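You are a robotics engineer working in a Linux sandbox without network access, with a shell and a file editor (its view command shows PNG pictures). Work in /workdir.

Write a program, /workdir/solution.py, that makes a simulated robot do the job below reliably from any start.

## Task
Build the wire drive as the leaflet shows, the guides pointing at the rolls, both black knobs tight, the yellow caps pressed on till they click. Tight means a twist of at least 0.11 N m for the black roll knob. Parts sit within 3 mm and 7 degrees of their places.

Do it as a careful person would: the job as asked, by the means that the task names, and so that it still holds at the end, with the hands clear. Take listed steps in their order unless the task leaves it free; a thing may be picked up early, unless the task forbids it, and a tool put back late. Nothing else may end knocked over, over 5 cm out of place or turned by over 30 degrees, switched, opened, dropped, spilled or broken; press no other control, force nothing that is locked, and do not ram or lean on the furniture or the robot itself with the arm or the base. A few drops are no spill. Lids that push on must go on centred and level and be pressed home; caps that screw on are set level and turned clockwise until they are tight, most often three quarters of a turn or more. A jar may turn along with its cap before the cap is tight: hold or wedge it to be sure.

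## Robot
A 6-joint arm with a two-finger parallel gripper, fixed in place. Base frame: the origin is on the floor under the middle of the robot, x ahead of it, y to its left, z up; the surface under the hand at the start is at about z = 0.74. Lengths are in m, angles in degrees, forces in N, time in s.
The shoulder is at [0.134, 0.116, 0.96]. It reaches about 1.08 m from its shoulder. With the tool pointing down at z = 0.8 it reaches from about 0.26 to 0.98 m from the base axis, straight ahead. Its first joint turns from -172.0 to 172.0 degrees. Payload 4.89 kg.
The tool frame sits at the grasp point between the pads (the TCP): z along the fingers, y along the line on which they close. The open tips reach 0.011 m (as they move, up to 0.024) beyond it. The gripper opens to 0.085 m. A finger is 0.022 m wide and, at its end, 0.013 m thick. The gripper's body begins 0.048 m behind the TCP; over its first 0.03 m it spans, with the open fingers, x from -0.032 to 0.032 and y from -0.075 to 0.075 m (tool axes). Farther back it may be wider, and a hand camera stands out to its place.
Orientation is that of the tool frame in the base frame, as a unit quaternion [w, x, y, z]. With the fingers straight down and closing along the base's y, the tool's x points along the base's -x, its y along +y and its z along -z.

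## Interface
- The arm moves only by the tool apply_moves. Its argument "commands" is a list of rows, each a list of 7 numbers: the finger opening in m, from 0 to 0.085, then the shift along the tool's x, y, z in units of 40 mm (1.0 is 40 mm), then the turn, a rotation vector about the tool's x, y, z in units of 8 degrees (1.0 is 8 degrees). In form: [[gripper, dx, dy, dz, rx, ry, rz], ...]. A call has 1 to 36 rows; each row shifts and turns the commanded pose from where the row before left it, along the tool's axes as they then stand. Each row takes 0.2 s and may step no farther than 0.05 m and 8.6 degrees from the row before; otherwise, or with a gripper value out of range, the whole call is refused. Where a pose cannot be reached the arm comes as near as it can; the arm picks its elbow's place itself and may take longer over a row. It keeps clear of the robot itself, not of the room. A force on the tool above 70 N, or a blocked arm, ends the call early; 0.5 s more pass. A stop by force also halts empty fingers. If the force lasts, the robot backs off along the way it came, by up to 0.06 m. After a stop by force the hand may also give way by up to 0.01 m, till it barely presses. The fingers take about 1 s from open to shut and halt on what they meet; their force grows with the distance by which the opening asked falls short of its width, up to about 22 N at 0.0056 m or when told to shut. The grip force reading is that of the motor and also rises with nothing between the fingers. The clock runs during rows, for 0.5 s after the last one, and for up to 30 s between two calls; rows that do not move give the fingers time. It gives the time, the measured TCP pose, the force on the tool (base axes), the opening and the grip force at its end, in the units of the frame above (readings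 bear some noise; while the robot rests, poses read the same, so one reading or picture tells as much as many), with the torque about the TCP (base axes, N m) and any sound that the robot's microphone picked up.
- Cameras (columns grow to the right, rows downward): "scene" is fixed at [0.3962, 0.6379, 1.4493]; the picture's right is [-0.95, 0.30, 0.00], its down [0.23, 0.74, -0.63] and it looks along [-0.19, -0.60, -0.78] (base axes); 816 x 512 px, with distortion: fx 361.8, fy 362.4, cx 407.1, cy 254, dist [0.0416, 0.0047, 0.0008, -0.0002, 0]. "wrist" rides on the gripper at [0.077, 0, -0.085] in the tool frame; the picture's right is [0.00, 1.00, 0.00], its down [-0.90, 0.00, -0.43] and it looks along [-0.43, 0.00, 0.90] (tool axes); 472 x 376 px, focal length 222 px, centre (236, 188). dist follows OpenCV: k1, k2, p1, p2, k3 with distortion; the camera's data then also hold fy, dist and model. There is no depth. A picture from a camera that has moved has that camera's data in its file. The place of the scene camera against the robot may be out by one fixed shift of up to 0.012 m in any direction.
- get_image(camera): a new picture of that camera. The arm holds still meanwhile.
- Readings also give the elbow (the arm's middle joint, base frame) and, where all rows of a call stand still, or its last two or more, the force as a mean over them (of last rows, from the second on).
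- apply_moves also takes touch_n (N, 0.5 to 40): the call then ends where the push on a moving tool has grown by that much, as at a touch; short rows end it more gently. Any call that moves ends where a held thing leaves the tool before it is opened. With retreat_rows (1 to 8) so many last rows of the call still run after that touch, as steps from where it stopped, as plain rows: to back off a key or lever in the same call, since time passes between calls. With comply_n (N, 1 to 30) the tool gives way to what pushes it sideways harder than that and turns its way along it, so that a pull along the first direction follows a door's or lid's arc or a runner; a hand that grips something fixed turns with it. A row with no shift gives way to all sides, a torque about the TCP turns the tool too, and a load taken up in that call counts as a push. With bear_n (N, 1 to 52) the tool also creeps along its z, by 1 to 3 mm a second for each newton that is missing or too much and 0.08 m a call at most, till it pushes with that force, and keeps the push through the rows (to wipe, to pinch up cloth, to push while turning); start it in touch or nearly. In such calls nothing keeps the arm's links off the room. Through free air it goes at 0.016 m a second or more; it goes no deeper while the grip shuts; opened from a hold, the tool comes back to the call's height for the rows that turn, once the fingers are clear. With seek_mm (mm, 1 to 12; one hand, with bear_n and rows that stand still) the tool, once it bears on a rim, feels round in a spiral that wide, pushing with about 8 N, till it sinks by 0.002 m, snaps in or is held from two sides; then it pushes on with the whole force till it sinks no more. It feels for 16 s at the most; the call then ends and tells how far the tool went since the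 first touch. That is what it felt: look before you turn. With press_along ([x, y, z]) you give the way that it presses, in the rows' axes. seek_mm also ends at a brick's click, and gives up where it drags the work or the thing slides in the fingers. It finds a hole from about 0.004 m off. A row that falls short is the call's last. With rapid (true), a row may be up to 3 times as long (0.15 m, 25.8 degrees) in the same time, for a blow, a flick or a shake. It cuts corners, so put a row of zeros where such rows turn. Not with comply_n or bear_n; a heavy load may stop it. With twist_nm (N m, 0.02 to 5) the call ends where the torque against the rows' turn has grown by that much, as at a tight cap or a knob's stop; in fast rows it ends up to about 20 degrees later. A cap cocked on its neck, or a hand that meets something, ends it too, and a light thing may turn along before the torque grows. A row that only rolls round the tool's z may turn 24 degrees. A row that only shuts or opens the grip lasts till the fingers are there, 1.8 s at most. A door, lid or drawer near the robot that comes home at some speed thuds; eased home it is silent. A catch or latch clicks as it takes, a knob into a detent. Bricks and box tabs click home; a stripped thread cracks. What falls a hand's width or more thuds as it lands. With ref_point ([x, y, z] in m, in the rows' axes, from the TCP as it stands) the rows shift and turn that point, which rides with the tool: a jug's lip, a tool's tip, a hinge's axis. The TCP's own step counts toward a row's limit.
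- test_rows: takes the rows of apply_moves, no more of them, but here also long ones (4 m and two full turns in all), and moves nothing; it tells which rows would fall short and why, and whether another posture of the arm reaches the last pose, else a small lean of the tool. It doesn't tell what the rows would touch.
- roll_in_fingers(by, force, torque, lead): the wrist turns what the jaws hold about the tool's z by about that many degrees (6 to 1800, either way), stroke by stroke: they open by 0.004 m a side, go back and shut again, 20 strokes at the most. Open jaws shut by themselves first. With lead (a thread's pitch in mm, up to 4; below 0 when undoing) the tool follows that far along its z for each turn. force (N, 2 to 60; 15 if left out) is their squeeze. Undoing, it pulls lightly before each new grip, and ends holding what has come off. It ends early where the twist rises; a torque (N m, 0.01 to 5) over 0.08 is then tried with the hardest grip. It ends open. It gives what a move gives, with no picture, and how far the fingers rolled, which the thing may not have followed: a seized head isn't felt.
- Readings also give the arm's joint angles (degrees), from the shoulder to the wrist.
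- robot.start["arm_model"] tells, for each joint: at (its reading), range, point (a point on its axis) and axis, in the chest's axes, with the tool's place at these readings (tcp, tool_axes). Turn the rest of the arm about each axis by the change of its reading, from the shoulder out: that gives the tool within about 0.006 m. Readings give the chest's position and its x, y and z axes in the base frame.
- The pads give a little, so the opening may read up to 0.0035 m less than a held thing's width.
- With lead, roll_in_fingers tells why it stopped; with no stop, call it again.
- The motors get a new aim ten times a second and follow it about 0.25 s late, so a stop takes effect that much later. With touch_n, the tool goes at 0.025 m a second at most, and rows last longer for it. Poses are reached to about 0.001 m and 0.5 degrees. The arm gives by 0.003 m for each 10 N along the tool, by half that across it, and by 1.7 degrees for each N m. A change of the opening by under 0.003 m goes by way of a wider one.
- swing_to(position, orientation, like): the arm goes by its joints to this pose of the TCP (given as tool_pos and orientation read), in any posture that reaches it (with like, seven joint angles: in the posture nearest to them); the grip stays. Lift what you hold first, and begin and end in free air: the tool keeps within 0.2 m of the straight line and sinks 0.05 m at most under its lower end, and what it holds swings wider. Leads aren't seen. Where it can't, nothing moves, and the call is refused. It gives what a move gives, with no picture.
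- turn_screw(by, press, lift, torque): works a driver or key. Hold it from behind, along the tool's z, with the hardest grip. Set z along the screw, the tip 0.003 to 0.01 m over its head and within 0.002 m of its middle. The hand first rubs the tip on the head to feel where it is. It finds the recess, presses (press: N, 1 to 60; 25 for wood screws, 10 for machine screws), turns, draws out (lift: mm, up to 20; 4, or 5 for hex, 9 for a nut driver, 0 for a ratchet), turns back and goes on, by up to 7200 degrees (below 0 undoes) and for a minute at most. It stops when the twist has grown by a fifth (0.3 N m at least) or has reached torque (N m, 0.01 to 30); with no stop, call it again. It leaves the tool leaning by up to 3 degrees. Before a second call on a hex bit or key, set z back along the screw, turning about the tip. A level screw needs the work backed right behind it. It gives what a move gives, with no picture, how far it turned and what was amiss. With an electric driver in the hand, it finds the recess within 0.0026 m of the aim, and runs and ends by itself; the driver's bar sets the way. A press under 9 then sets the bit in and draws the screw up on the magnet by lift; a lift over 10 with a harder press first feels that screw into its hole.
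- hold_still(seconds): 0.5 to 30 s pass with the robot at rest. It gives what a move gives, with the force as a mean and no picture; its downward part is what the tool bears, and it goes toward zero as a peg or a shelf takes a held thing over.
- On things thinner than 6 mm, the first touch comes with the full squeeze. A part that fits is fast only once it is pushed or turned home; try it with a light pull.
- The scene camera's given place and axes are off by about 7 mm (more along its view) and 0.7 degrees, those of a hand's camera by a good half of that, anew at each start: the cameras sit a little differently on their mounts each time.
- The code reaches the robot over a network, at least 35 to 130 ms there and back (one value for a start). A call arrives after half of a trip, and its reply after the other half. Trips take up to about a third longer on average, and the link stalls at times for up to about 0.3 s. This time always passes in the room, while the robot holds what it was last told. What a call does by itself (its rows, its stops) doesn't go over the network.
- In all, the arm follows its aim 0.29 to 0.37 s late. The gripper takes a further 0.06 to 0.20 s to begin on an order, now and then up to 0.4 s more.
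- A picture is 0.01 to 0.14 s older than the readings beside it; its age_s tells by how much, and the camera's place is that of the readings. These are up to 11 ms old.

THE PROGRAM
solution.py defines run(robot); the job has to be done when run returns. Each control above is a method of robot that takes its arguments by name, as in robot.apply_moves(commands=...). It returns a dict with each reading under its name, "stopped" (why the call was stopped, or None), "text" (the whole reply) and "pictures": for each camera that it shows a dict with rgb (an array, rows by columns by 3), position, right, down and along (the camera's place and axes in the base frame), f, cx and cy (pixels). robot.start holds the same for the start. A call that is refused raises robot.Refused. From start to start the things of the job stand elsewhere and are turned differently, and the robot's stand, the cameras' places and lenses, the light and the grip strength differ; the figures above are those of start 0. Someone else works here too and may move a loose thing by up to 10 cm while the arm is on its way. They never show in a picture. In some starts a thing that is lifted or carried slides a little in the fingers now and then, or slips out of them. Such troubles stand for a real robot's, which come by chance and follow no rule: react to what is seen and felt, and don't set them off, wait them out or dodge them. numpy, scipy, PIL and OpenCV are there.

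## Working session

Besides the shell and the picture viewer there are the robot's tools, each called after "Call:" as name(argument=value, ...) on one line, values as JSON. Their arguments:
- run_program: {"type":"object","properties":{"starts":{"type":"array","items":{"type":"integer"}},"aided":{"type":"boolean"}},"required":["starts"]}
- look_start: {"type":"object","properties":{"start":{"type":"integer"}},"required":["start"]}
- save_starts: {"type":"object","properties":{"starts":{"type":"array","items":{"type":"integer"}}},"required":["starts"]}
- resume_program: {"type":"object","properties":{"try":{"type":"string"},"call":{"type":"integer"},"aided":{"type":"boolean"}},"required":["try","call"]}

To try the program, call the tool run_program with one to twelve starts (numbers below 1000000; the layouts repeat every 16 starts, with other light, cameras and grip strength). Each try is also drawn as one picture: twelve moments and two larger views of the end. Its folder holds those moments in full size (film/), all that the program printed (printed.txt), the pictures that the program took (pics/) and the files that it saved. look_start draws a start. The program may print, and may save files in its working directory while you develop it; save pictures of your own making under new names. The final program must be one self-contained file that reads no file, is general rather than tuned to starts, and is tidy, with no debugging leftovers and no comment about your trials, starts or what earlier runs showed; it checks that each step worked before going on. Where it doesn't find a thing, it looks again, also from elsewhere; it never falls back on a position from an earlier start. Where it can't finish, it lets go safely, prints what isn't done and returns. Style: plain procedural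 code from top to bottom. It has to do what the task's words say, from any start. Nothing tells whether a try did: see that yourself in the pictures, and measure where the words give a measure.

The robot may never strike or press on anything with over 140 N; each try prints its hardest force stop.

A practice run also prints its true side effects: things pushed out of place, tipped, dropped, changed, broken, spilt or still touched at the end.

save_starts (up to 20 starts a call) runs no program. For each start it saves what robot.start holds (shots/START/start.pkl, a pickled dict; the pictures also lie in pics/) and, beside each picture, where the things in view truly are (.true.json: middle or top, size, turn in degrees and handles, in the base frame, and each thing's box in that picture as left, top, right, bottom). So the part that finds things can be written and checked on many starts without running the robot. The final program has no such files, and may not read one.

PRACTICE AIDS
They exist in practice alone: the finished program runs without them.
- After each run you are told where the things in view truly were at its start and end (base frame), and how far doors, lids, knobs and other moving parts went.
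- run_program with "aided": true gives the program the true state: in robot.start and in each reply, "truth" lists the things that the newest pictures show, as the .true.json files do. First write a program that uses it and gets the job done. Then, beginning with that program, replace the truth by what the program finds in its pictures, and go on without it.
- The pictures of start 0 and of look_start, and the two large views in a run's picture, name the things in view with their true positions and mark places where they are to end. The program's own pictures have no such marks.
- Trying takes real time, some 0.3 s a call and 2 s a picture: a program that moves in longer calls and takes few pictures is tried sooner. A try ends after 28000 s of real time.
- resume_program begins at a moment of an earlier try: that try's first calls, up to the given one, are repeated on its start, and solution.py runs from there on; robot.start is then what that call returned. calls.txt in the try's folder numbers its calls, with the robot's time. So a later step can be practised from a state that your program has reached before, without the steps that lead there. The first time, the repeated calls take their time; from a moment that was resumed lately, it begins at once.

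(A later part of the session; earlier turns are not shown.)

```bash
cd /workdir && cat src/60_plan.py src/70_pick.py
```

```text
# ---------------------------------------------------------------- choosing a grip

ANY_WAY = tuple(range(0, 360, 10))
# The grips to fit a part with: the fingertips' place on it (mm), its width there, and the tool's headings against it.
GRIPS = {
    "block": [((0, 0, 12), 13.8, (0, 180)), ((0, 0, 12), 16, (90, 270))],
    "pinion": [((0, 0, 11.5), 16, ANY_WAY)],
    "gear": [((0, 0, 10.5), 18, ANY_WAY)],
    "roll": [((0, 0, 2), 36.6, ANY_WAY)],
    "blue guide": [((-25.5, 0, -5), 14, (180,))],
    "brass guide": [((-25.5, 0, -5), 14, (180,))],
    "knob": [((0, 0, 9.5), 25, ANY_WAY)],
    "red arm": [((-46, -5.65, 2.5), 14.5, (180,))],
    "green arm": [((46, -5.65, 2.5), 14.5, (0,))],
    "tensioner": [((-26.5, 0, -5), 14.6, (180,))],
    "cap": [((0, 0, 3), 16, ANY_WAY)],
}
TILTS = np.array([0, 15, -15, 30, -30, 38, -42, -52]) * DEG
HOVER = 0.045


@cache
def hand_points(width, opening):
    """Points that fill the room taken by the hand while it shuts from the opening to the width."""
    tip, sides = tip_depth(width), []
    for back in np.arange(0, 0.073, 0.004):
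        wide = np.interp(back, [0.017, 0.02, 0.033, 0.036], [0.011, 0.014, 0.014, 0.0205])
        thick = np.interp(back, [0.017, 0.048], [0.013, 0.034])
        sides.append(lattice(np.linspace(-wide, wide, 6), np.linspace(width / 2, opening / 2 + thick, 6), tip - back))
    sides.append(lattice(np.linspace(-0.032, 0.032, 7), np.linspace(0, opening / 2 + 0.034, 7), [-0.048, -0.063]))
    sides.append(lattice(np.linspace(-0.06, 0.042, 9), np.linspace(0, 0.06, 6), [-0.078, -0.1, -0.13, -0.16]))
    sides.append(lattice(np.linspace(0.055, 0.097, 5), [0, 0.008, 0.016], [-0.076, -0.1, -0.12]))
    points = np.vstack(sides)
    return np.vstack([points, points * [1, -1, 1]])


@cache
def skin(name):
    """Points a millimetre apart along the edges of a part."""
    return np.vstack([np.linspace(a, b, int(norm(b - a) / 0.001) + 2) for a, b in SHAPES[name].ends])


def gap(points, things, enough):
    """The least distance of the points from things with a shape and a frame; below 0 where they sink in."""
    for thing in things:
        local = carry(inv(thing.frame), points)
        low, high = thing.shape.corners.min(0), thing.shape.corners.max(0)
        local = local[((local > low - enough) & (local < high + enough)).all(1)]
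        for planes in thing.shape.planes if len(local) else []:
            enough = min(enough, (local @ planes[:, :3].T + planes[:, 3]).max(1).min())
    return enough


def fixtures(job):
    return [SimpleNamespace(shape=shape, frame=job.drive) for shape in (DRIVE, STAND)] + job.fitted


def surroundings(job, part):
    return fixtures(job) + [other for other in job.loose if other is not part and apart(other.frame, part.frame) < 0.22]


def hidden_share(job, part, eye):
    """How much of the part the drive hides from this eye."""
    points, frame = carry(part.frame, skin(part.name)[::40]), inv(job.drive)
    return np.logical_or(*[behind(shape, carry(frame, points), carry(frame, eye)) for shape in (DRIVE, STAND)]).mean()


def fitting_grips(part):
    for tips, width, turns in GRIPS[part.name] if part.upright else []:
        for turn in turns:
            tool = tool_pose(carry(part.frame, np.array(tips) / 1000), yaw_of(part.frame) + turn * DEG)
            yield SimpleNamespace(tool=tool @ nudge(z=-tip_depth(width / 1000)), width=width / 1000, cost=0, final=True)


def pinch(points, tips):
    """Where pads with their tips in this pose meet the points on either side, and how ill they would hold them."""
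    x, y, z = carry(inv(tips), points).T
    touched, surely = (np.abs(x) < 0.0125) & (z < 0.001), (np.abs(x) < 0.0085) & (z < -0.002)
    if not surely.any():
        return None
    low, high = y[touched].min(), y[touched].max()
    flat = points @ np.column_stack([np.cross(tips[:3, 1], UP), UP])
    left, right = flat[surely & (y < low + 0.0004)], flat[surely & (y > high - 0.0004)]
    if not (len(left) and len(right) and 0.009 < high - low < 0.066):
        return None
    askew = np.maximum(left.min(0) - right.max(0), right.min(0) - left.max(0)).max()
    slight = min(np.ptp(left[:, 0]), np.ptp(right[:, 0])) < 0.0019 or high - low < 0.012
    return (low, high, 3 * max(askew - 0.0005, 0) + 0.012 * slight) if askew < 0.008 else None


def standing(part, hold, width):
    """The tool's pose that stands a part so held on the origin, as nearly upright as the hand's tilt allows.
    Also returns how far the part then still leans, and how far it hangs over the fingertips' lowest point."""
    tilt = np.clip(wrap(np.pi - np.arctan2(-hold[0, 2], hold[2, 2])), TILTS.min(), TILTS.max())
    tool = tool_pose([0, 0, 0], 0, tilt)
    corners = carry(tool @ hold, part.shape.corners)
    lowest = min(corners[:, 2].min(), -tip_depth(width) * np.cos(tilt) - 0.011 * abs(np.sin(tilt)))
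    lean = np.arccos(np.clip((tool @ hold)[2, 2], -1, 1))
    return nudge(*-corners.mean(0)[:2], -lowest) @ tool, lean, corners[:, 2].min() - lowest


def fetching_grips(part, tilt):
    """All grips at this tilt that hold the part well enough to stand it on a better place."""
    points, middle = carry(part.frame, skin(part.name)), middle_of(part)
    heights = np.arange(points[:, 2].min() + 0.002, points[:, 2].max() - 0.003, 0.004) + 0.011 * abs(np.sin(tilt))
    for heading in yaw_of(part.frame) + np.array(ANY_WAY) * DEG:
        ahead = np.array([np.cos(heading), np.sin(heading), 0])
        reach = int(np.abs((points - middle) @ ahead).max() / 0.004) + 1
        for along, height in product(np.arange(-reach, reach + 1) * 0.004, heights):
            tips = tool_pose((middle + along * ahead) * [1, 1, 0] + height * UP, heading, tilt)
            if found := pinch(points, tips):
                low, high, flaw = found
                width, pads = round(high - low, 3), tips @ nudge(y=(low + high) / 2, z=-0.006)
                tool = pads @ nudge(z=0.006 - tip_depth(width))
                _, lean, hang = standing(part, inv(tool) @ part.frame, width)
                cost = flaw + 0.12 * norm(pads[:3, 3] - middle) + 0.04 * width + 0.008 * abs(tilt) + 0.03 * lean + hang
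                yield SimpleNamespace(tool=tool, width=width, cost=cost, final=False)


def rate_grip(job, part, grip, margin):
    """How good a grip is with the fingers open by this margin a side: by the hand's room and the camera's view."""
    hover = grip.tool @ nudge(z=-HOVER)
    if not (reachable(grip.tool) and reachable(hover, 0.004)):
        return -np.inf
    hand = hand_points(grip.width, grip.width + 2 * margin)
    points = carry(grip.tool, hand)
    if points[:, 2].min() < job.bench + 0.001:
        return -np.inf
    way_in = [carry(hover, hand[::3]) + rise * UP for rise in (0, 0.025, 0.05)]
    room = gap(np.vstack([points] + way_in), surroundings(job, part), 0.01)
    if room < 0.002:
        return -np.inf
    backward = carry(inv(job.drive), points)[:, 1] - 0.4 * (points[:, 2] - job.bench)
    beyond = backward.max() - max(carry(inv(job.drive) @ part.frame, part.shape.corners)[:, 1].max(), 0.2)
    hidden = hidden_share(job, part, carry(hover, MOUNT[:3, 3]))
    return room + margin - 0.25 * max(beyond, 0) - 0.005 * hidden


def best_grip(job, part, grips, best=None):
    """The best of these grips and the best so far. Those that need less turning are tried first."""
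    grips = list(grips)
    for grip in grips:
        grip.cost += 0.001 * abs(wrap(heading_of(grip.tool) - heading_of(job.aim)))
        grip.cost += 0.006 * sum(norm(grip.tool - failed) < 0.3 and apart(grip.tool, failed) < 0.01 for failed in job.failed)
    for grip, margin in product(sorted(grips, key=lambda grip: grip.cost), (0.007, 0.0035)):
        if best is None or best.merit < 0.01 + margin - grip.cost - 0.001:
            merit = rate_grip(job, part, grip, margin) - grip.cost
            if merit > (best.merit if best else 0 if grip.final else -np.inf):
                best = SimpleNamespace(**vars(grip), merit=merit, opening=grip.width + 2 * margin)
    return best


def choose_grip(job, part):
    """The best grip to fit the part with or, failing that, to fetch it with."""
    best = best_grip(job, part, fitting_grips(part))
    for tilt in TILTS:
        if best is None or not best.final and best.merit < 0.011 - 0.008 * abs(tilt):
            best = best_grip(job, part, fetching_grips(part, tilt), best)
    if best is None:
        raise RuntimeError(f"the {part.name} lies where it can't be gripped")
    return best


def way_out(job, part):
    """The shift after which the gripped part can go straight up: back along the fingers, and aside if need be."""
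    points = np.vstack([carry(part.frame, skin(part.name)[::9]), carry(job.at, hand_points(part.width, part.width)[::3])])
    things, back = surroundings(job, part), -0.022 * job.at[:3, 2]
    best = -np.inf, back
    for distance, turn in [(0, 0), *product((0.012, 0.024, 0.04), np.arange(8) * np.pi / 4)]:
        shift = back + distance * np.array([np.cos(turn), np.sin(turn), 0])
        steps = [shift * share for share in (0.3, 0.6)] + [shift + rise * UP for rise in np.arange(0, 0.07, 0.008)]
        room = gap(np.vstack([points + step for step in steps]), things, 0.005)
        if room > best[0]:
            best = room, shift
        if room == 0.005:
            break
    return best[1]


# ---------------------------------------------------------------- keeping track of the loose parts

# Views of the bench: the spot in the drive's frame, the heading against its y, and the distance, slant and tilt.
SURVEY = [(-0.39, 0.03, 0, 0.35, 8, 0), (-0.15, 0.03, 0, 0.35, 8, 0), (0.15, 0.03, 0, 0.35, 8, 0),
          (0.39, 0.03, 0, 0.35, 8, 0), (0.33, 0.22, 0, 0.33, 12, 0), (0, 0.22, 0, 0.33, 5, -5), (-0.33, 0.22, 0, 0.33, 12, 0)]
SEARCH = [(-0.11, 0.03, -80, 0.28, 35, 15), (0, -0.06, 0, 0.26, 30, 10), (0.11, 0.03, 80, 0.28, 35, 15),
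          (0.1, 0.16, 70, 0.26, 10, 0), (-0.1, 0.16, -70, 0.26, 10, 0)]
SEARCH += [(u * side, v, 25 * side, 0.26, 15, 0) for v, side in ((-0.04, 1), (0.14, -1), (0.3, 1))
           for u in (-0.55, -0.35, -0.15, 0.15, 0.35, 0.55)]


def quality(job, part):
    """How far a sighting is trusted. Places where the fingers have found nothing count for less."""
    misses = sum(norm(middle_of(part) - point) < 0.015 for point in job.misses)
    return part.seen ** 2 * part.support * min(part.fill, 0.6) / np.sqrt(part.grain) * 0.3 ** misses


def take_note(job, picture, near=None, radius=np.inf):
    """Brings the list of loose parts up to date with a picture. Returns the parts that it adds."""
    found = [part for part in find_parts(job, picture, near, radius) if part.name != "dog hole" and part.seen > 0.4
             and part.fill > 0.25 and part.support > 0.28 and part.clutter < 0.25]
    kept = []
    for old in job.loose:
        pixels = project(picture, inv(picture.camera) @ old.frame, skin(old.name)[::40])
        plain = near is not None and norm(middle_of(old) - near) < radius - 0.01 and in_view(picture, pixels).mean() > 0.9
        rivals = [new for new in found if norm(middle_of(new) - middle_of(old)) < 0.028]
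        if not plain and all(0.8 * quality(job, old) > quality(job, new) for new in rivals):
            kept.append(old)
            found = [new for new in found if all(new is not rival for rival in rivals)]
    job.loose = kept + found
    return found


def forget(job, part):
    job.loose = [other for other in job.loose if other is not part]


def survey(job, u, v, turn, distance, slant, tilt):
    job.grip = OPEN
    spot = carry(job.drive, [u, v, -DRIVE_HEIGHT])
    take_note(job, look_at(job, spot, yaw_of(job.drive) + (90 + turn) * DEG, distance, slant * DEG, tilt * DEG))


def inspect(job, part):
    """Looks at a part from close by, from a side that the drive doesn't hide. Returns it as now seen, if it's there."""
    middle, views = middle_of(part), []
    for turn, slant in product((0, -30, 30, -60, 60, -90, 90, -125, 125), (15, 30, 45)):
        view = middle, swivel(middle) + turn * DEG, 0.18, slant * DEG, max(slant - 25, 0) * DEG
        tool = view_pose(job, *view)
        hidden = hidden_share(job, part, carry(tool, MOUNT[:3, 3]))
        views.append((hidden + 0.0005 * abs(turn) + 0.003 * slant + (not reachable(tool)), view))
    job.grip = OPEN
    picture = look_at(job, *min(views, key=lambda each: each[0])[1])
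    forget(job, part)
    found = take_note(job, picture, middle, 0.125)
    return next((new for new in found if new.name == part.name and norm(middle_of(new) - middle) < 0.025), None)


def locate(job, name):
    """A loose part of this kind, just seen from close by. Where none is known, the bench is searched."""
    views = SEARCH[:5] + SURVEY + SEARCH[5:] + SURVEY + SEARCH
    for _ in range(len(views) + 20):
        known = [part for part in job.loose if part.name == name and quality(job, part) > 0.15]
        if known:
            part = inspect(job, max(known, key=lambda part: quality(job, part)))
            if part:
                return part
        elif views:
            if len(views) < len(SURVEY + SEARCH) + 18:
                job.lost.add(name)
            survey(job, *views.pop(0))
    raise LookupError(f"the {name} was not found")


# ---------------------------------------------------------------- picking up and putting down

def follow(job, part):
    """Tells from a new picture whether the part is still in its place, and refines that place."""
    picture = snap(job)
    cover(picture, fixtures(job))
    now = match(picture, evidence_in(picture), part.name, part.frame, 8)
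    if now.seen < 0.5 or middle_of(part)[2] > job.drive[2, 3]:
        return True
    sharpen(picture, now)
    if now.fill < 0.2 or now.support < 0.25:
        return False
    part.frame = now.frame
    return True


def holding(job):
    return job.held is not None and job.reply["opening"] > job.held.width - 0.005


def let_go(job, opening):
    """Opens the fingers and draws them back."""
    job.held = None
    set_grip(job, opening)
    move(job, drawn_in(job.aim @ nudge(z=-HOVER)), step=0.02, rest=2)


def pick_up(job, part, grip):
    """Grips the part and lifts it clear of its neighbours; part.hold is its pose in the tool's frame."""
    hold = inv(grip.tool) @ part.frame
    job.grip = grip.opening
    travel(job, grip.tool @ nudge(z=-HOVER))
    if not follow(job, part):
        job.misses.append(middle_of(part))
        raise RuntimeError(f"the {part.name} is no longer where it was seen")
    tool = part.frame @ inv(hold)
    settle(job, tool @ nudge(z=-0.032), within=0.001)
    if move(job, tool, step=0.01, touch_n=8, rest=2):
        job.failed.append(grip.tool)
        let_go(job, grip.opening)
        raise RuntimeError(f"the fingers met something beside the {part.name}")
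    set_grip(job, 0)
    part.width = job.reply["opening"]
    if part.width < 0.008 or abs(part.width - grip.width) > (0.004 if grip.final else 0.009):
        job.failed.append(grip.tool)
        job.misses.append(middle_of(part))
        let_go(job, max(grip.opening, part.width + 0.006))
        raise RuntimeError(f"the fingers did not shut on the {part.name}")
    miss = (inv(job.at) @ tool)[:3, 3]
    part.hold = nudge(miss[0], 0, miss[2]) @ hold
    if part.name == "block" and part.upright and (part.width > 0.015) != (grip.width > 0.015):
        part.hold = part.hold @ nudge(rz=np.pi / 2)
    job.held = part
    forget(job, part)
    measure_hold(job, part)
    if move(job, nudge(*way_out(job, part)) @ job.aim, step=0.015):
        raise RuntimeError(f"lifting the {part.name} was stopped")


def measure_hold(job, part):
    """Measures the part in the fingers. Returns how far it has slid between the pads, and how far it has turned."""
    pads = nudge(z=tip_depth(part.width) - 0.006)

    def hold_for(x):
        return pads @ nudge(*x[:3], ry=x[3]) @ inv(pads) @ part.hold

    x, part.support = fit_edges(part.shape, [snap(job)], lambda picture, x: inv(MOUNT @ job.mount) @ hold_for(x),
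                                [0.001, 0.0005, 0.0005, 0.02], reach=4)
    part.hold = hold_for(x)
    return norm(x[:3]), abs(x[3])


def free_place(job, part):
    """The tool's pose that stands the held part on a free spot, where it can be gripped for fitting."""
    width = round(part.width, 3)
    stance, lean, _ = standing(part, part.hold, width)
    part.upright = lean < 30 * DEG
    spots = carry(job.drive, lattice(np.r_[-0.44:-0.19:0.03, 0.2:0.45:0.03], np.r_[0:0.17:0.03], -DRIVE_HEIGHT))
    others = [middle_of(other) for other in job.loose] + [frame[:3, 3] for frame in job.failed + [job.drive]]
    room = np.minimum(norm((spots[:, None] - others)[..., :2], axis=2).min(1), 0.1)
    stretch = norm((spots - SHOULDER)[:, :2], axis=1)
    merits = room - 0.07 * norm(spots - job.at[:3, 3], axis=1) - 0.5 * np.maximum(np.abs(stretch - 0.6) - 0.18, 0)
    for spot, turn in product(spots[np.argsort(-merits)[:25]], (0, -45, 45, -90, 90, -135, 135)):
        tool = nudge(*spot, rz=swivel(spot) + turn * DEG) @ stance
        placed = SimpleNamespace(**{**vars(part), "frame": tool @ part.hold})
        if rate_grip(job, placed, SimpleNamespace(tool=nudge(z=0.003) @ tool, width=width), 0.006) > 0.013:
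            if not part.upright or best_grip(job, placed, fitting_grips(placed)):
                return tool
    raise RuntimeError(f"there is no free spot for the {part.name}")


def put_down(job, part):
    tool = free_place(job, part)
    travel(job, nudge(z=0.02) @ tool)
    move(job, nudge(z=-0.012) @ tool, step=0.005, touch_n=3)
    if not holding(job):
        raise RuntimeError(f"the {part.name} slipped out")
    part.frame = job.at @ part.hold
    job.loose.append(part)
    let_go(job, part.width + 0.012)
```

```bash
cd /workdir && cat src/75_stray.py src/80_fit.py; for f in hooks/log.py hooks/truth.py hooks/drop.py hooks/only.py dev/build.sh; do echo "## $f"; cat $f; done
```

```text
# ---------------------------------------------------------------- finding a part that lies anyhow on the drive

CELL, FIRST_CELL, CELL_COUNTS = 0.002, np.array([-0.14, -0.08, -0.006]), (140, 116, 38)
CELLS = FIRST_CELL + CELL * np.indices(CELL_COUNTS).reshape(3, -1).T


def novelties(job, old, new, likeness):
    """The pixels that show neither the bare drive, as an old picture from the same place has it, nor a fitted part."""
    pixels = np.moveaxis(np.indices(new.covered.shape)[::-1], 0, -1)
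    points = at_height(new, pixels, job.drive[2, 3] + 0.01).reshape(-1, 3)
    before = sample(old.rgb, project(old, inv(old.given @ job.mount), points).reshape(pixels.shape))
    before, now = cv2.GaussianBlur(before, (0, 0), 0.8), cv2.GaussianBlur(new.rgb, (0, 0), 0.8)
    change = np.maximum(now - cv2.dilate(before, disc(1)), cv2.erode(before, disc(1)) - now).max(2)
    novel = change > 0.08 * (before.mean(2) + 60)
    for part in job.fitted:
        for material, solid in zip(part.shape.materials, part.shape.solids):
            area = np.zeros(novel.shape, np.uint8)
            paint(area, project(new, inv(new.camera) @ part.frame, solid), 1)
            novel &= ~((cv2.dilate(area, disc(2)) > 0) & likeness.get(material, True))
    return novel


def votes_for(job, pictures, materials):
    """For each material and each cell of the room over the plate, how far the pictures agree that it's new there."""
    votes, counts = np.zeros((len(materials), len(CELLS)), np.float32), np.zeros(len(CELLS))
    for old, new in zip(job.views, pictures):
        evidence = {key: value[BORDER:-BORDER, BORDER:-BORDER] for key, value in evidence_in(new).items()}
        likeness = {key: evidence[key] > np.maximum(evidence["any"] - 0.5, -0.4) for key in SHADES if key != "wood"}
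        novel = novelties(job, old, new, likeness)
        pixels = project(new, inv(new.camera) @ job.drive, CELLS)
        seen = in_view(new, pixels)
        x, y = pixels[seen].round().astype(int).T
        counts += seen
        for k, material in enumerate(materials):
            votes[k, seen] += np.where(novel, 0.1 + 0.9 * likeness[material], 0.5 * likeness[material] - 1)[y, x]
    votes = np.where(counts > 1, votes / np.maximum(counts, 3), -1)
    for thing in fixtures(job):
        local = carry(inv(thing.frame) @ job.drive, CELLS)
        for solid, planes in zip(thing.shape.solids, thing.shape.planes):
            near = np.flatnonzero(((local > solid.min(0)) & (local < solid.max(0))).all(1))
            votes[:, near[(local[near] @ planes[:, :3].T + planes[:, 3]).max(1) < -0.001]] = -1
    return gaussian_filter(votes.reshape(-1, *CELL_COUNTS), (0, 0.7, 0.7, 0.7))


@cache
def probes(name):
    """Points just under the skin of a part, from its middle, with their materials."""
    shape, chance = SHAPES[name], np.random.default_rng(0)
    points = chance.uniform(shape.corners.min(0), shape.corners.max(0), (4000, 3))
    depths = np.array([-(points @ planes[:, :3].T + planes[:, 3]).max(1) for planes in shape.planes])
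    solid = (depths.max(0) > 0.0007) & (depths.max(0) < 0.003)
    if name == "roll":
        solid &= norm(points[:, :2], axis=1) > 0.0105
    return points[solid][:150] - shape.middle, np.array(shape.materials)[depths.argmax(0)[solid][:150]]


def likely_poses(votes, materials, name):
    """Climbs from many random poses to those where the part gathers most votes. Returns distinct ones, best first."""
    (points, stuff), chance, count = probes(name), np.random.default_rng(0), 500
    layers = [materials.index(material) for material in stuff]
    blurred = gaussian_filter(votes.max(0), 2).ravel()
    turns, middles = Rotation.random(count, chance).as_matrix(), CELLS[chance.choice(np.argsort(-blurred)[:2500], count)]
    scores = np.full(count, -np.inf)
    for spread in np.geomspace(1, 0.06, 160):
        new_turns = Rotation.from_rotvec(chance.normal(0, 0.5 * spread, (count, 3))).as_matrix() @ turns
        new_middles = middles + chance.normal(0, 0.005 * spread, (count, 3))
        cells = (points @ new_turns.transpose(0, 2, 1) + new_middles[:, None] - FIRST_CELL) / CELL
        x, y, z = np.clip(cells.round().astype(int), 0, np.array(CELL_COUNTS) - 1).transpose(2, 0, 1)
        new_scores = votes[layers, x, y, z].mean(1)
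        better = new_scores > scores
        turns[better], middles[better], scores[better] = new_turns[better], new_middles[better], new_scores[better]
    found = []
    for k in np.argsort(-scores):
        frame = pose(turns[k], middles[k]) @ nudge(*-SHAPES[name].middle)
        if len(found) < 8 and all(mismatch(name, frame, other) > 0.003 for _, other in found):
            found.append((scores[k], frame))
    return found


@cache
def symmetries(name):
    """The turns that leave a part looking as it did."""
    if name in RODS:
        return np.array([nudge(rx=turn * DEG) for turn in range(0, 360, 3)])
    turns = [nudge(rz=turn * DEG) for turn in range(0, 360, max(RESTS[name][0][2], 3))]
    over = nudge(z=2 * SHAPES[name].middle[2], rx=np.pi)
    return np.array(turns + [over @ turn for turn in turns if name == "roll"])


def mismatch(name, a, b):
    """How far the points of a part lie apart in two poses, at the most."""
    points = skin(name)[::25]
    offsets = np.c_[points, np.ones(len(points))] @ (a @ symmetries(name) - b).transpose(0, 2, 1)
    return norm(offsets, axis=2).max(1).min()


def stray_in(job, pictures, name):
    """The part of this kind that the pictures show on the drive, beside those fitted, if there is one."""
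    shape, materials = SHAPES[name], sorted(set(probes(name)[1]))
    best = None
    for score, guess in likely_poses(votes_for(job, pictures, materials), materials, name):
        def frame_for(x):
            return job.drive @ guess @ nudge(*shape.middle) @ nudge(*x) @ nudge(*-shape.middle)

        x = None
        for _ in range(2):
            x, support = fit_edges(shape, pictures, lambda picture, x: inv(picture.camera) @ frame_for(x),
                                   3 * [0.002] + 3 * [0.15], first=x)
        if best is None or support + 0.5 * score > best.support + 0.5 * best.score:
            frame = max(frame_for(x) @ symmetries(name), key=lambda frame: frame[2, 2] - abs(frame[2, 1]))
            best = SimpleNamespace(name=name, shape=shape, frame=frame, upright=False, support=support, score=score,
                                   seen=1, fill=0.5, grain=0.001)
    job.dbg = best
    return best if best.score > 0.15 and best.support > 0.15 else None


def search_drive(job, name):
    job.grip, pictures = OPEN, []
    for old in job.views:
        travel(job, old.tool)
        pictures.append(snap(job))
    return stray_in(job, pictures, name)


# ---------------------------------------------------------------- fitting the parts

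# The leaflet's steps: the part, its seat in the drive's frame (mm) and yaw, and how high over that it begins to enter.
STEPS = [
    ("block", (0, 18.5, 0), 0, 6.6), ("pinion", (0, -21.2, 0), 0, 21.3),
    ("gear", (-32, 0, 0), 0, 30.3), ("gear", (32, 0, 0), 0, 30.3),
    ("roll", (-32, 0, 9.5), 0, 21), ("roll", (32, 0, 9.5), 0, 21),
    ("blue guide", (-84, 18.5, 15.3), 0, 10), ("brass guide", (84, 18.5, 15.3), 180, 10),
    ("knob", (-32, 0, 22), 0, 8.3), ("knob", (32, 0, 22), 0, 8.3),
    ("red arm", (-16, 64.2, 10.8), 1.5, 24), ("green arm", (16, 64.2, 10.8), -1.5, 24),
    ("tensioner", (-70, 95, 17.8), -90, 10), ("tensioner", (70, 95, 17.8), -90, 10),
    ("cap", (-16, 64.2, 26), 0, 8.8), ("cap", (16, 64.2, 26), 0, 8.8),
]
PROUD = {"knob": 0.0066, "cap": 0.002}  # how high these rest over their seats till they are screwed or pressed home


def tool_for(part, seat):
    """The upright pose of the tool that has the held part in this seat."""
    heading = heading_of(seat @ inv(part.hold))
    tool = tool_pose([0, 0, 0], heading)
    return nudge(*seat[:3, 3] - (tool @ part.hold)[:3, 3]) @ tool


def roomiest(job, part, seat):
    """The seat, turned as far as the part's symmetry allows to give the hand most room."""
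    width, period = round(part.width, 3), RESTS[part.name][0][2]

    def merit(seat):
        tool = tool_for(part, seat)
        room = gap(carry(tool, hand_points(width, width + 0.008)), fixtures(job), 0.008)
        return room - 0.001 * abs(wrap(heading_of(tool) - swivel(tool[:3, 3]))) - (not reachable(tool))

    return max((seat @ nudge(rz=turn * DEG) for turn in range(0, 360, max(period, 10))), key=merit)


def height_over(job, part, seat):
    return (job.at @ part.hold)[2, 3] - seat[2, 3]


def bring_over(job, part, seat, entry):
    """Carries the part to just over its seat and makes sure that it has kept its place in the fingers."""
    before = part.support
    travel(job, nudge(z=entry + 0.008) @ tool_for(part, seat))
    slid, turned = measure_hold(job, part)
    doubt = max(slid / 0.0013, turned / (2.5 * DEG), 0.7 * before / (part.support + 0.01))
    if doubt > 1 + 0.25 * job.setbacks:
        raise RuntimeError(f"the {part.name} has slid in the fingers")


def lay_in(job, part, seat, entry):
    """Brings a rod in nose up, pushes its thick end against the back of the cradle and only then levels it.
    So its free end never bears on the rim, which would swing it up between the pads."""
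    heel = seat @ nudge(x=-0.013, z=-0.0045)
    grasp = inv(heel) @ tool_for(part, seat)

    def tool(ahead, rise, pitch):
        return heel @ nudge(x=ahead, z=rise, ry=-pitch * DEG) @ grasp

    pitch = next((pitch for pitch in (15, 12, 9) if reachable(tool(-0.002, entry + 0.003, pitch), 0.005)), 6)
    settle(job, tool(-0.002, entry + 0.003, pitch))
    move(job, tool(-0.002, 0.002, pitch), step=0.005, touch_n=5)
    move(job, nudge(*0.007 * seat[:3, 0]) @ job.aim, step=0.0007, touch_n=4)
    ahead, _, rise = (inv(heel) @ job.at @ inv(grasp))[:3, 3]
    job.dbg = [ahead, rise]
    move(job, *[tool(ahead, rise, angle) for angle in np.linspace(pitch, 0, 9)[1:]], rest=5, bear_n=4)


def slip_on(job, part, seat, entry):
    """Lowers a part onto its pin or into its socket, and feels round for the way in where it lands on the rim.
    An arm that binds on its pin is only eased on, as feeling round would swing it."""
    tool, proud = tool_for(part, seat), PROUD.get(part.name, 0)
    settle(job, nudge(z=entry + 0.003) @ tool)
    move(job, nudge(z=proud - 0.003) @ tool, step=0.005, touch_n=4)
    for _ in range(5 if part.name in ARMS else 2):
        height = height_over(job, part, seat)
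        if not holding(job) or height < proud + 0.0014:
            return
        if part.name in ARMS and height < entry - 0.003:
            move(job, nudge(z=-height - 0.003) @ job.aim, step=0.003, touch_n=5)
        else:
            send(job, [], rest=3, bear_n=8, seek_mm=3)


def lower_into(job, part, seat, entry):
    (lay_in if part.name in RODS else slip_on)(job, part, seat, entry)
    if not holding(job):
        raise RuntimeError(f"the {part.name} slipped out")
    if not -0.003 < height_over(job, part, seat) < PROUD.get(part.name, 0) + 0.002:
        raise RuntimeError(f"the {part.name} did not go into its seat")
    measure_hold(job, part)


def tighten(job, part, seat):
    """Screws the knob down till the twist rises, then tries it with a slow turn."""
    job.held, rolled = None, 0
    for _ in range(8):
        reply = take_reading(job, job.robot.roll_in_fingers(by=1800, force=15, torque=0.16, lead=1.0))
        job.aim, job.grip, rolled = job.at, reply["opening"], rolled + reply.get("fingers rolled", 0)
        foot = max(PROUD["knob"] - 0.001 * rolled / 360, 0)
        settle(job, tool_pose(tool_for(part, seat)[:3, 3] + foot * UP, heading_of(job.at)), within=0.001)
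        if reply["stopped"]:
            set_grip(job, 0)
            send(job, [job.aim @ nudge(rz=turn * DEG) for turn in range(1, 13)], twist_nm=0.12)
            twist = -take_reading(job, job.robot.hold_still(seconds=0.5))["wrist_torque"][2]
            if twist > 0.13:
                return
    raise RuntimeError("the knob did not come tight")


def press_home(job, part, seat):
    """Presses the cap till it clicks: in the grip first, then with the shut fingertips."""
    for force in (13, 16):
        if not job.clicked:
            send(job, [], rest=8, bear_n=force)
    if not job.clicked:
        let_go(job, part.width + 0.008)
        set_grip(job, 0)
        settle(job, tool_pose(carry(seat, [0, 0, 0.02 + tip_depth(0)]), heading_of(job.at)))
        send(job, [], rest=12, bear_n=30)
    if not job.clicked:
        raise RuntimeError("the cap did not click")


def check_seat(job, part, seat):
    """Measures the released part in a picture. Tells whether it sits where it should."""
    picture = snap(job)
    x, part.support = fit_edges(part.shape, [picture], lambda _, x: inv(picture.camera) @ seat @ nudge(*x[:3], rz=x[3]),
                                [0.0005, 0.0005, 0.001, 0.03], reach=2)
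    part.frame = seat @ nudge(*x[:3], rz=x[3])
    return True


def take_part(job, name):
    """Gets a part of this kind into the grip that fits it, by way of a free spot where it lies awkwardly."""
    for _ in range(5):
        part = locate(job, name)
        grip = choose_grip(job, part)
        pick_up(job, part, grip)
        if grip.final:
            return part
        put_down(job, part)
    raise RuntimeError(f"the {name} could not be gripped for fitting")


def fit_part(job, name, place, yaw, entry):
    part = take_part(job, name)
    seat = roomiest(job, part, job.drive @ nudge(*np.array(place) / 1000, rz=yaw * DEG))
    job.clicked = False
    bring_over(job, part, seat, entry / 1000)
    lower_into(job, part, seat, entry / 1000)
    if name == "knob":
        tighten(job, part, seat)
    if name == "cap":
        press_home(job, part, seat)
    let_go(job, part.width + 0.008)
    if not check_seat(job, part, seat):
        raise RuntimeError(f"the {name} is not in its seat")
    job.fitted.append(part)


def look_along(job, part):
    """Looks for a part that has slipped out, on the bench under the way that it was carried."""
    way = np.array([job.at[:3, 3], middle_of(part)]) * [1, 1, 0] + job.bench * UP
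    known = sum(other.name == part.name for other in job.loose)
    for spot in np.linspace(*way, int(norm(way[1] - way[0]) / 0.15) + 1):
        take_note(job, look_at(job, spot, swivel(spot), 0.28, 12 * DEG))
        if sum(other.name == part.name for other in job.loose) > known:
            return


def recover(job):
    """Puts things in order after a setback: frees the hand, looks where a part fell and takes it off the drive."""
    part = job.held
    send(job, [], rest=3)
    if holding(job):
        put_down(job, part)
    elif part:
        job.held, job.grip = None, OPEN
        job.lost.add(part.name)
        if min(apart(job.at, job.drive), apart(part.frame, job.drive)) < 0.22:
            job.stray = part.name
        look_along(job, part)
    if job.stray and (part := search_drive(job, job.stray)):
        pick_up(job, part, choose_grip(job, part))
        job.stray = None
        put_down(job, part)
    job.stray = None


def do_step(job, step):
    for job.setbacks in range(8):
        try:
            recover(job)
            return fit_part(job, *step)
        except RuntimeError as trouble:
            print("Setback:", trouble)
    raise RuntimeError(f"the {step[0]} could not be fitted")


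def run(robot):
    job, done = start_job(robot), 0
    try:
        find_drive(job)
        for view in SURVEY:
            survey(job, *view)
        for step in STEPS:
            do_step(job, step)
            done += 1
        print("The wire drive is built.")
    except (RuntimeError, LookupError, robot.Refused) as trouble:
        print(f"Stopped: {trouble}. Not fitted:", ", ".join(step[0] for step in STEPS[done:]))
    with suppress(RuntimeError, robot.Refused):
        recover(job)
        travel(job, drawn_in(raised(job.aim, job.bench + 0.25)))
## hooks/log.py
import sys, traceback
EV, ST = [], SimpleNamespace(job=None, truth=None, n=0, f=None)
def say(*a):
    print(f"{ST.job.reply['clock'] if ST.job else 0:6.1f} #{ST.n}", *a, file=ST.f, flush=True)
def uv(p): return (carry(inv(ST.job.drive), p) * 1000).round()
def true_near(name, point):
    c = [t for t in ST.truth or [] if NAMES.get(t['name']) == name]
    return min(c, key=lambda t: norm(np.array(t['centre']) - point)) if c else None
def versus(name, frame):
    t = true_near(name, carry(frame, SHAPES[name].middle))
    if t is None: return ''
    f = true_part(t).frame; per = RESTS[name][0][2]
    dy = 0 if per == 1 else ((yaw_of(f) - yaw_of(frame)) / DEG + per / 2) % per - per / 2
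    d = np.array(t['centre']) - carry(frame, SHAPES[name].middle)
    return f"true-est(tool) {(ST.job.at[:3, :3].T @ d * 1000).round(1)} dyaw {dy:.0f} " + ' '.join(f"{k}={t[k]}" for k in t if k not in ('name', 'centre', 'yaw', 'size', 'box', 'foot_top_z', 'boxes', 'handles'))
class Proxy:
    def __init__(s, r): s.r = r; s.start = r.start; s.Refused = r.Refused
    def __getattr__(s, k):
        def call(**kw):
            r = getattr(s.r, k)(**kw); ST.n += 1
            if k == 'get_image':
                ST.truth = r.get('truth'); j = ST.job; tags = [f.name for f in traceback.extract_stack()[-8:-1] if f.name not in ('inner', 'snap')]
                EV.append(dict(n=ST.n, tags=tags, truth=ST.truth, at=j.at, opening=j.reply['opening'], held=j.held and (j.held.name, j.held.hold, j.held.width), fitted=[(p.name, p.frame) for p in j.fitted]))
            else:
                extra = [l for l in r['text'].split('\n') if not l.startswith(('clock', 'tool_pos', 'joint', 'elbow', 'chest', 'orientation', 'contact_force', 'truth', 'grasp', 'opening', 'wrist_t', 'mean f'))]
                if extra: say('     ', k, {a: b for a, b in kw.items() if a != 'commands'}, 'uv', uv(np.array(r['tool_pos'])) if hasattr(ST.job, 'drive') else '', 'op', r['opening'], 'F', r['contact_force'], ' | '.join(extra)[:230])
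            return r
        return call
def watch(name, after):
    f = globals()[name]
    def inner(*a, **k):
        try: r = f(*a, **k)
        except (RuntimeError, LookupError) as e:
            if not hasattr(e, 'said'): say('!!', name, e, getattr(a[1], 'width', '') if len(a) > 1 else ''); e.said = 1
            raise
        after(r, *a); return r
    globals()[name] = inner
def sight(p): return p and f"{p.name}{'' if p.upright else '*'} {uv(middle_of(p))[:2]} f{p.fill:.2f} s{p.support:.2f} c{p.clutter:.2f} v{p.seen:.2f} q{quality(ST.job, p):.1f}"
def dump(): pickle.dump(dict(ev=EV, drive=getattr(ST.job, 'drive', None), mount=ST.job.mount), open('ev.pkl', 'wb'))
watch('start_job', lambda r, robot: setattr(ST, 'job', r))
watch('find_drive', lambda r, job: say('drive', job.drive[:3, 3].round(4), round(yaw_of(job.drive) / DEG, 2)))
watch('survey', lambda r, job, *v: say('survey', v, len(job.loose), sorted(p.name for p in job.loose) if v == SURVEY[-1] else ''))
watch('inspect', lambda r, job, p: say('inspect', sight(p), '->', sight(r), versus(r.name, r.frame) if r else ''))
watch('choose_grip', lambda g, job, p: say('  grip', 'final' if g.final else 'FETCH', f"lean{np.arccos(np.clip(p.frame[2, 2], -1, 1)) / DEG:.0f} t{tilt_of(g.tool) / DEG:.0f} w{g.width * 1000:.0f} o{g.opening * 1000:.0f} m{g.merit * 1000:.0f}"))
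watch('follow', lambda r, job, p: say('  follow', r, versus(p.name, p.frame)))
watch('measure_hold', lambda r, job, p: say(f"  hold slid {r[0] * 1000:.1f} turned {r[1] / DEG:.1f} s{p.support:.2f} op{job.reply['opening'] * 1000:.1f}", versus(p.name, job.at @ p.hold)))
watch('lower_into', lambda r, job, p, seat, e: say('  lowered', six(inv(seat) @ job.at @ p.hold)))
watch('check_seat', lambda r, job, p, seat: (say('  SEAT', p.name, r, f"s{p.support:.2f}", six(inv(seat) @ p.frame)[[0, 1, 2, 5]], versus(p.name, seat), f"cpu {time.process_time():.0f}"), EV[-1].update(seat=(p.name, seat)), dump()))
watch('put_down', lambda r, job, p: say('  put down', uv(middle_of(p))))
watch('lay_in', lambda r, job, p, seat, e: say('  laid', (np.array(job.dbg) * 1000).round(1), six(inv(seat) @ job.at @ p.hold)))
watch('stray_in', lambda r, job, pics, name: (say('  STRAY', name, bool(r), uv(middle_of(job.dbg)), f'sc{job.dbg.score:.2f} s{job.dbg.support:.2f} lean{np.arccos(np.clip(job.dbg.frame[2, 2], -1, 1)) / DEG:.0f}', versus(name, job.dbg.frame)), EV[-1].update(stray=name), dump()))
for _n in ('bring_over', 'pick_up', 'tighten', 'press_home', 'take_part', 'fit_part', 'recover', 'locate'): watch(_n, lambda *a: None)
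_run = run
def run(robot):
    np.set_printoptions(suppress=True, linewidth=200); cv2.setNumThreads(1)
    ST.f = open('log.txt', 'w')
    try: _run(Proxy(robot))
    finally: dump(); ST.f.close()
## hooks/truth.py
import pickle, time
NAMES = {"small pinion": "pinion", "guide block": "block", "blue inlet guide": "blue guide", "brass outlet guide": "brass guide", "large gear": "gear", "feed roll": "roll", "red pressure arm": "red arm", "green pressure arm": "green arm", "orange tensioner": "tensioner", "black roll knob": "knob", "yellow pivot cap": "cap"}
def true_part(t):
    name = NAMES[t['name']]; c = np.array(t['centre'], float); yaw = t['yaw'] * DEG
    if 'guide' in name or name == 'tensioner': f = nudge(*c, rz=yaw + np.pi)
    elif 'arm' in name: f = nudge(*c, rz=yaw) @ nudge(-0.0307 if name[0] == 'g' else 0.0307, 0.0177, -0.0093)
    else: f = nudge(*c, rz=yaw) @ nudge(z=-t['size'][2] / 2)
    return SimpleNamespace(name=name, shape=SHAPES[name], frame=f, tilt=t.get('tilt', 0), upright=True)
def true_parts(truth): return [true_part(t) for t in truth or [] if t['name'] in NAMES]
def six(f): return np.r_[f[:3, 3] * 1000, Rotation.from_matrix(f[:3, :3]).as_rotvec() / DEG].round(1)
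## hooks/drop.py
# practice only: lets parts fall on purpose to try the recovery
_bring, _step = bring_over, do_step
DROP = SimpleNamespace(rng=None, due=False)
def bring_over(job, part, seat, entry):
    if DROP.due:
        DROP.due, r = False, DROP.rng
        spot = [r.uniform(-.09, .09), r.uniform(-.03, .09), 0] if r.random() < .7 else [r.choice([-1, 1]) * r.uniform(.15, .3), r.uniform(0, .1), 0]
        t = tool_pose(carry(job.drive, spot) + UP * r.uniform(.07, .083), heading_of(job.at), r.uniform(-.25, .25))
        travel(job, t); job.grip = part.width + .012
        send(job, [nudge(*r.normal(0, .008, 2)) @ t], rest=3); set_grip(job, 0)
        say('  DROPPED', part.name, (np.array(spot[:2]) * 1000).round())
        raise RuntimeError('test drop')
    _bring(job, part, seat, entry)
def do_step(job, step):
    if DROP.rng is None: DROP.rng = np.random.default_rng(int(job.robot.start['pictures']['wrist']['rgb'].sum()))
    DROP.due = DROP.rng.random() < P_DROP
    if step[0] == 'roll' and sum(p.name == 'gear' for p in job.fitted) < 2 or step[0] == 'cap' and sum(p.name in ARMS for p in job.fitted) < 2: return
    try: _step(job, step)
    except (RuntimeError, LookupError) as e: say('GAVE UP', step[0], e); job.stray = None
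P_DROP = .5
SEARCH = SEARCH[:5]
def print(*a, file=None, **k):
    if file: file.write(' '.join(map(str, a)) + '\n'); file.flush()
STEPS = [s for i, s in enumerate(STEPS) if i != 9]
## hooks/only.py
STEPS = [s for s in STEPS if s[0] in RODS or 'arm' in s[0] or s[0] == 'block']
## dev/build.sh
#!/bin/bash
# usage: dev/build.sh [hook files...]   (no hook = the real program)
cd /workdir
cat src/*.py "$@" > solution.py
python3 -m py_compile solution.py && wc -l solution.py
```

```bash
cd /workdir && dev/build.sh hooks/truth.py hooks/log.py hooks/drop.py && cat dev/lg.py dev/odd.py dev/sheet.py dev/data.py dev/stat.py
```

```text
1587 solution.py
import sys,re
# lg.py run from to : short log lines between call numbers
def short(l):
    l=re.sub(r"stopped in row (\d+): ",r"r\1 ",l.rstrip())
    l=re.sub(r"the force on the tool changed.*","touch",l);l=l.replace("; the commanded pose is now the measured one","").replace("the tool went since the first touch","went").replace("true-est(tool)","T").replace("apply_moves ","")
    return re.sub(r" +"," ",l)[:230]
a=sys.argv[1:]
while a:
    run,lo,hi=a[:3];a=a[3:];print('==',run)
    for l in open(f'/workdir/runs/{run}/log.txt'):
        m=re.search(r"#(\d+)",l)
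        if m and int(lo)<=int(m[1])<=int(hi): print(short(l))
import sys,re,glob
def short(l):
    l=re.sub(r"stopped in row \d+: ","",l.rstrip())
    l=re.sub(r"the force on the tool changed.*","touch",l);l=l.replace("; the commanded pose is now the measured one","").replace("the tool went since the first touch","went").replace("true-est(tool)","T").replace("apply_moves ","")
    return re.sub(r" +"," ",l)[:200]
ctx=int(sys.argv[1])
for f in sys.argv[2:]:
    L=open(f+'/log.txt').read().split('\n');show=set()
    for i,l in enumerate(L):
        m=re.search(r"true-est\(tool\) \[(.*?)\] dyaw (-?\d+) tilt=(\d+)",l)
        odd='!!' in l or 'SEAT' in l and ' False' in l
        if m: odd|=max(abs(float(x)) for x in m[1].split())>2.9 or abs(int(m[2]))>4 or int(m[3])>3
        m=re.search(r"slid ([\d.]+) turned ([\d.]+)",l)
        if m: odd|=float(m[1])>1.8 or float(m[2])>2
        if odd: show|=set(range(i-ctx,i+1))
    print('==',f)
    for i in sorted(show):
        if i>=0: print(short(L[i]))
import sys,cv2,glob,pickle,numpy as np
# sheet.py run n n n ... (call numbers of the log); n:x,y crops 156x124 at 3x
tiles=[];run=None
for a in sys.argv[1:]:
    if not a[0].isdigit():
        run=a;ns=[e['n'] for e in pickle.load(open(run+'/ev.pkl','rb'))['ev']];fs=sorted(glob.glob(run+'/pics/*wrist.png'),key=lambda f:int(f.split('/')[-1].split('_')[0]))[1:];continue
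    n=int(a.split(':')[0]);i=next(i for i,m in enumerate(ns) if m>=n);im=cv2.imread(fs[i])
    if ':' in a:
        x,y=map(int,a.split(':')[1].split(','));im=cv2.resize(im[max(y-62,0):y+63,max(x-78,0):x+79],(472,376),interpolation=cv2.INTER_CUBIC)
    cv2.putText(im,f"{run.split('start')[-1]} #{ns[i]}",(4,16),0,.55,(0,0,255),2);tiles.append(im)
n=min(4,len(tiles));tiles+=[tiles[0]*0]*(-len(tiles)%n)
cv2.imwrite('/workdir/v/a.png',np.vstack([np.hstack(tiles[i:i+n]) for i in range(0,len(tiles),n)]))
exec(open('/workdir/dev/lib.py').read());exec(open('/workdir/hooks/truth.py').read())
cv2.setNumThreads(1)
EXTRA={7:[("orange tensioner",[.533,.657,.747],44),("red pressure arm",[.414,.715,.749],108),("blue inlet guide",[.516,.81,.747],-85),("brass outlet guide",[.651,.527,.747],112),("yellow pivot cap",[.717,.504,.747],0)],12:[("orange tensioner",[.848,.028,.747],-95)]}
def layout_truth(k):
    th={}
    for f in glob.glob(f'/workdir/shots/{k%16}/pics/*.true.json'):
        for t in json.load(open(f))['things']: th[tuple(t['centre'])]=t
    for n,c,y in EXTRA.get(k%16,[]): th.setdefault(tuple(c),dict(name=n,centre=c,yaw=y,size=[0,0,.014]))
    return true_parts(th.values())
def run_job(d):
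    k=int(d.split('start')[-1]);drive,mount=pickle.load(open(d+'/cal.pkl','rb'))
    return SimpleNamespace(k=k,drive=drive,mount=mount,views=[1],wood=np.float32([5.05,.14,-.21]),bench=drive[2,3]-.072,truth=layout_truth(k),fitted=[],loose=[],lost=set(),failed=[],misses=[],held=None)
def run_pics(d,job,opening=.085):
    for f in sorted(glob.glob(d+'/pics/*wrist.png'))[1:]:
        p=wrist_picture(job,shot_of(f),opening);p.file=f;yield p
SURVEYS=sorted(glob.glob('/workdir/runs/009_*')+glob.glob('/workdir/runs/013_*'))
def events(d):
    """yield (job, event, picture) of a logged run"""
    D=pickle.load(open(d+'/ev.pkl','rb'));fs=sorted(glob.glob(d+'/pics/*wrist.png'),key=lambda f:int(f.split('/')[-1].split('_')[0]))[1:]
    j0=SimpleNamespace(mount=np.eye(4),views=[],wood=None);cal=[f for e,f in zip(D['ev'],fs) if 'measure_drive' in e['tags']][-7:]
    cal=[wrist_picture(j0,shot_of(f),.085) for f in cal];wood=wood_tones(D['drive'],cal[0])
    for e,f in zip(D['ev'],fs):
        job=SimpleNamespace(k=int(d.split('start')[-1]),drive=D['drive'],mount=D['mount'],views=cal[1:],wood=wood,bench=D['drive'][2,3]-.072,loose=[],lost=set(),failed=[],misses=[],held=None,at=e['at'],
            fitted=[SimpleNamespace(name=n,shape=SHAPES[n],frame=fr) for n,fr in e['fitted']])
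        e['pic']=lambda job=job,f=f,e=e:wrist_picture(job,shot_of(f),e['opening']);e['file']=f
        yield job,e
def event(d,n): return next((j,e) for j,e in events(d) if e['n']>=n)
import sys,re,collections,numpy as np
S=collections.defaultdict(lambda:collections.defaultdict(list))
for f in sys.argv[1:]:
    name=None;holds=[]
    for l in open(f+'/log.txt'):
        m=re.search(r"inspect ([a-z ]+?)\*? \[",l)
        if m: name=m[1];holds=[]
        m=re.search(r"slid ([\d.]+) turned ([\d.]+) s([\d.]+) op([\d.]+)",l)
        if m:
            holds.append(list(map(float,m.groups())))
            if len(holds)==2: S[name]['slid'].append(holds[1][0]);S[name]['turn'].append(holds[1][1]);S[name]['ratio'].append(holds[1][2]/max(holds[0][2],.01));S[name]['op'].append(holds[1][3])
        m=re.search(r"lowered \[(.*?)\]",l)
        if m: S[name]['h'].append(float(m[1].split()[2]))
        m=re.search(r"SEAT ([a-z ]+) (True|False) s([\d.]+) \[(.*?)\]",l)
        if m: v=list(map(float,m[4].split()));S[m[1]]['sup'].append(float(m[3]));S[m[1]]['z'].append(v[2]);S[m[1]]['yaw'].append(v[3]);S[m[1]]['xy'].append(np.hypot(*v[:2]))
for n,d in S.items(): print(f"{n:12}",*[f"{k} {min(v):.2g}/{np.median(v):.3g}/{max(v):.2g} " for k,v in d.items()])
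```

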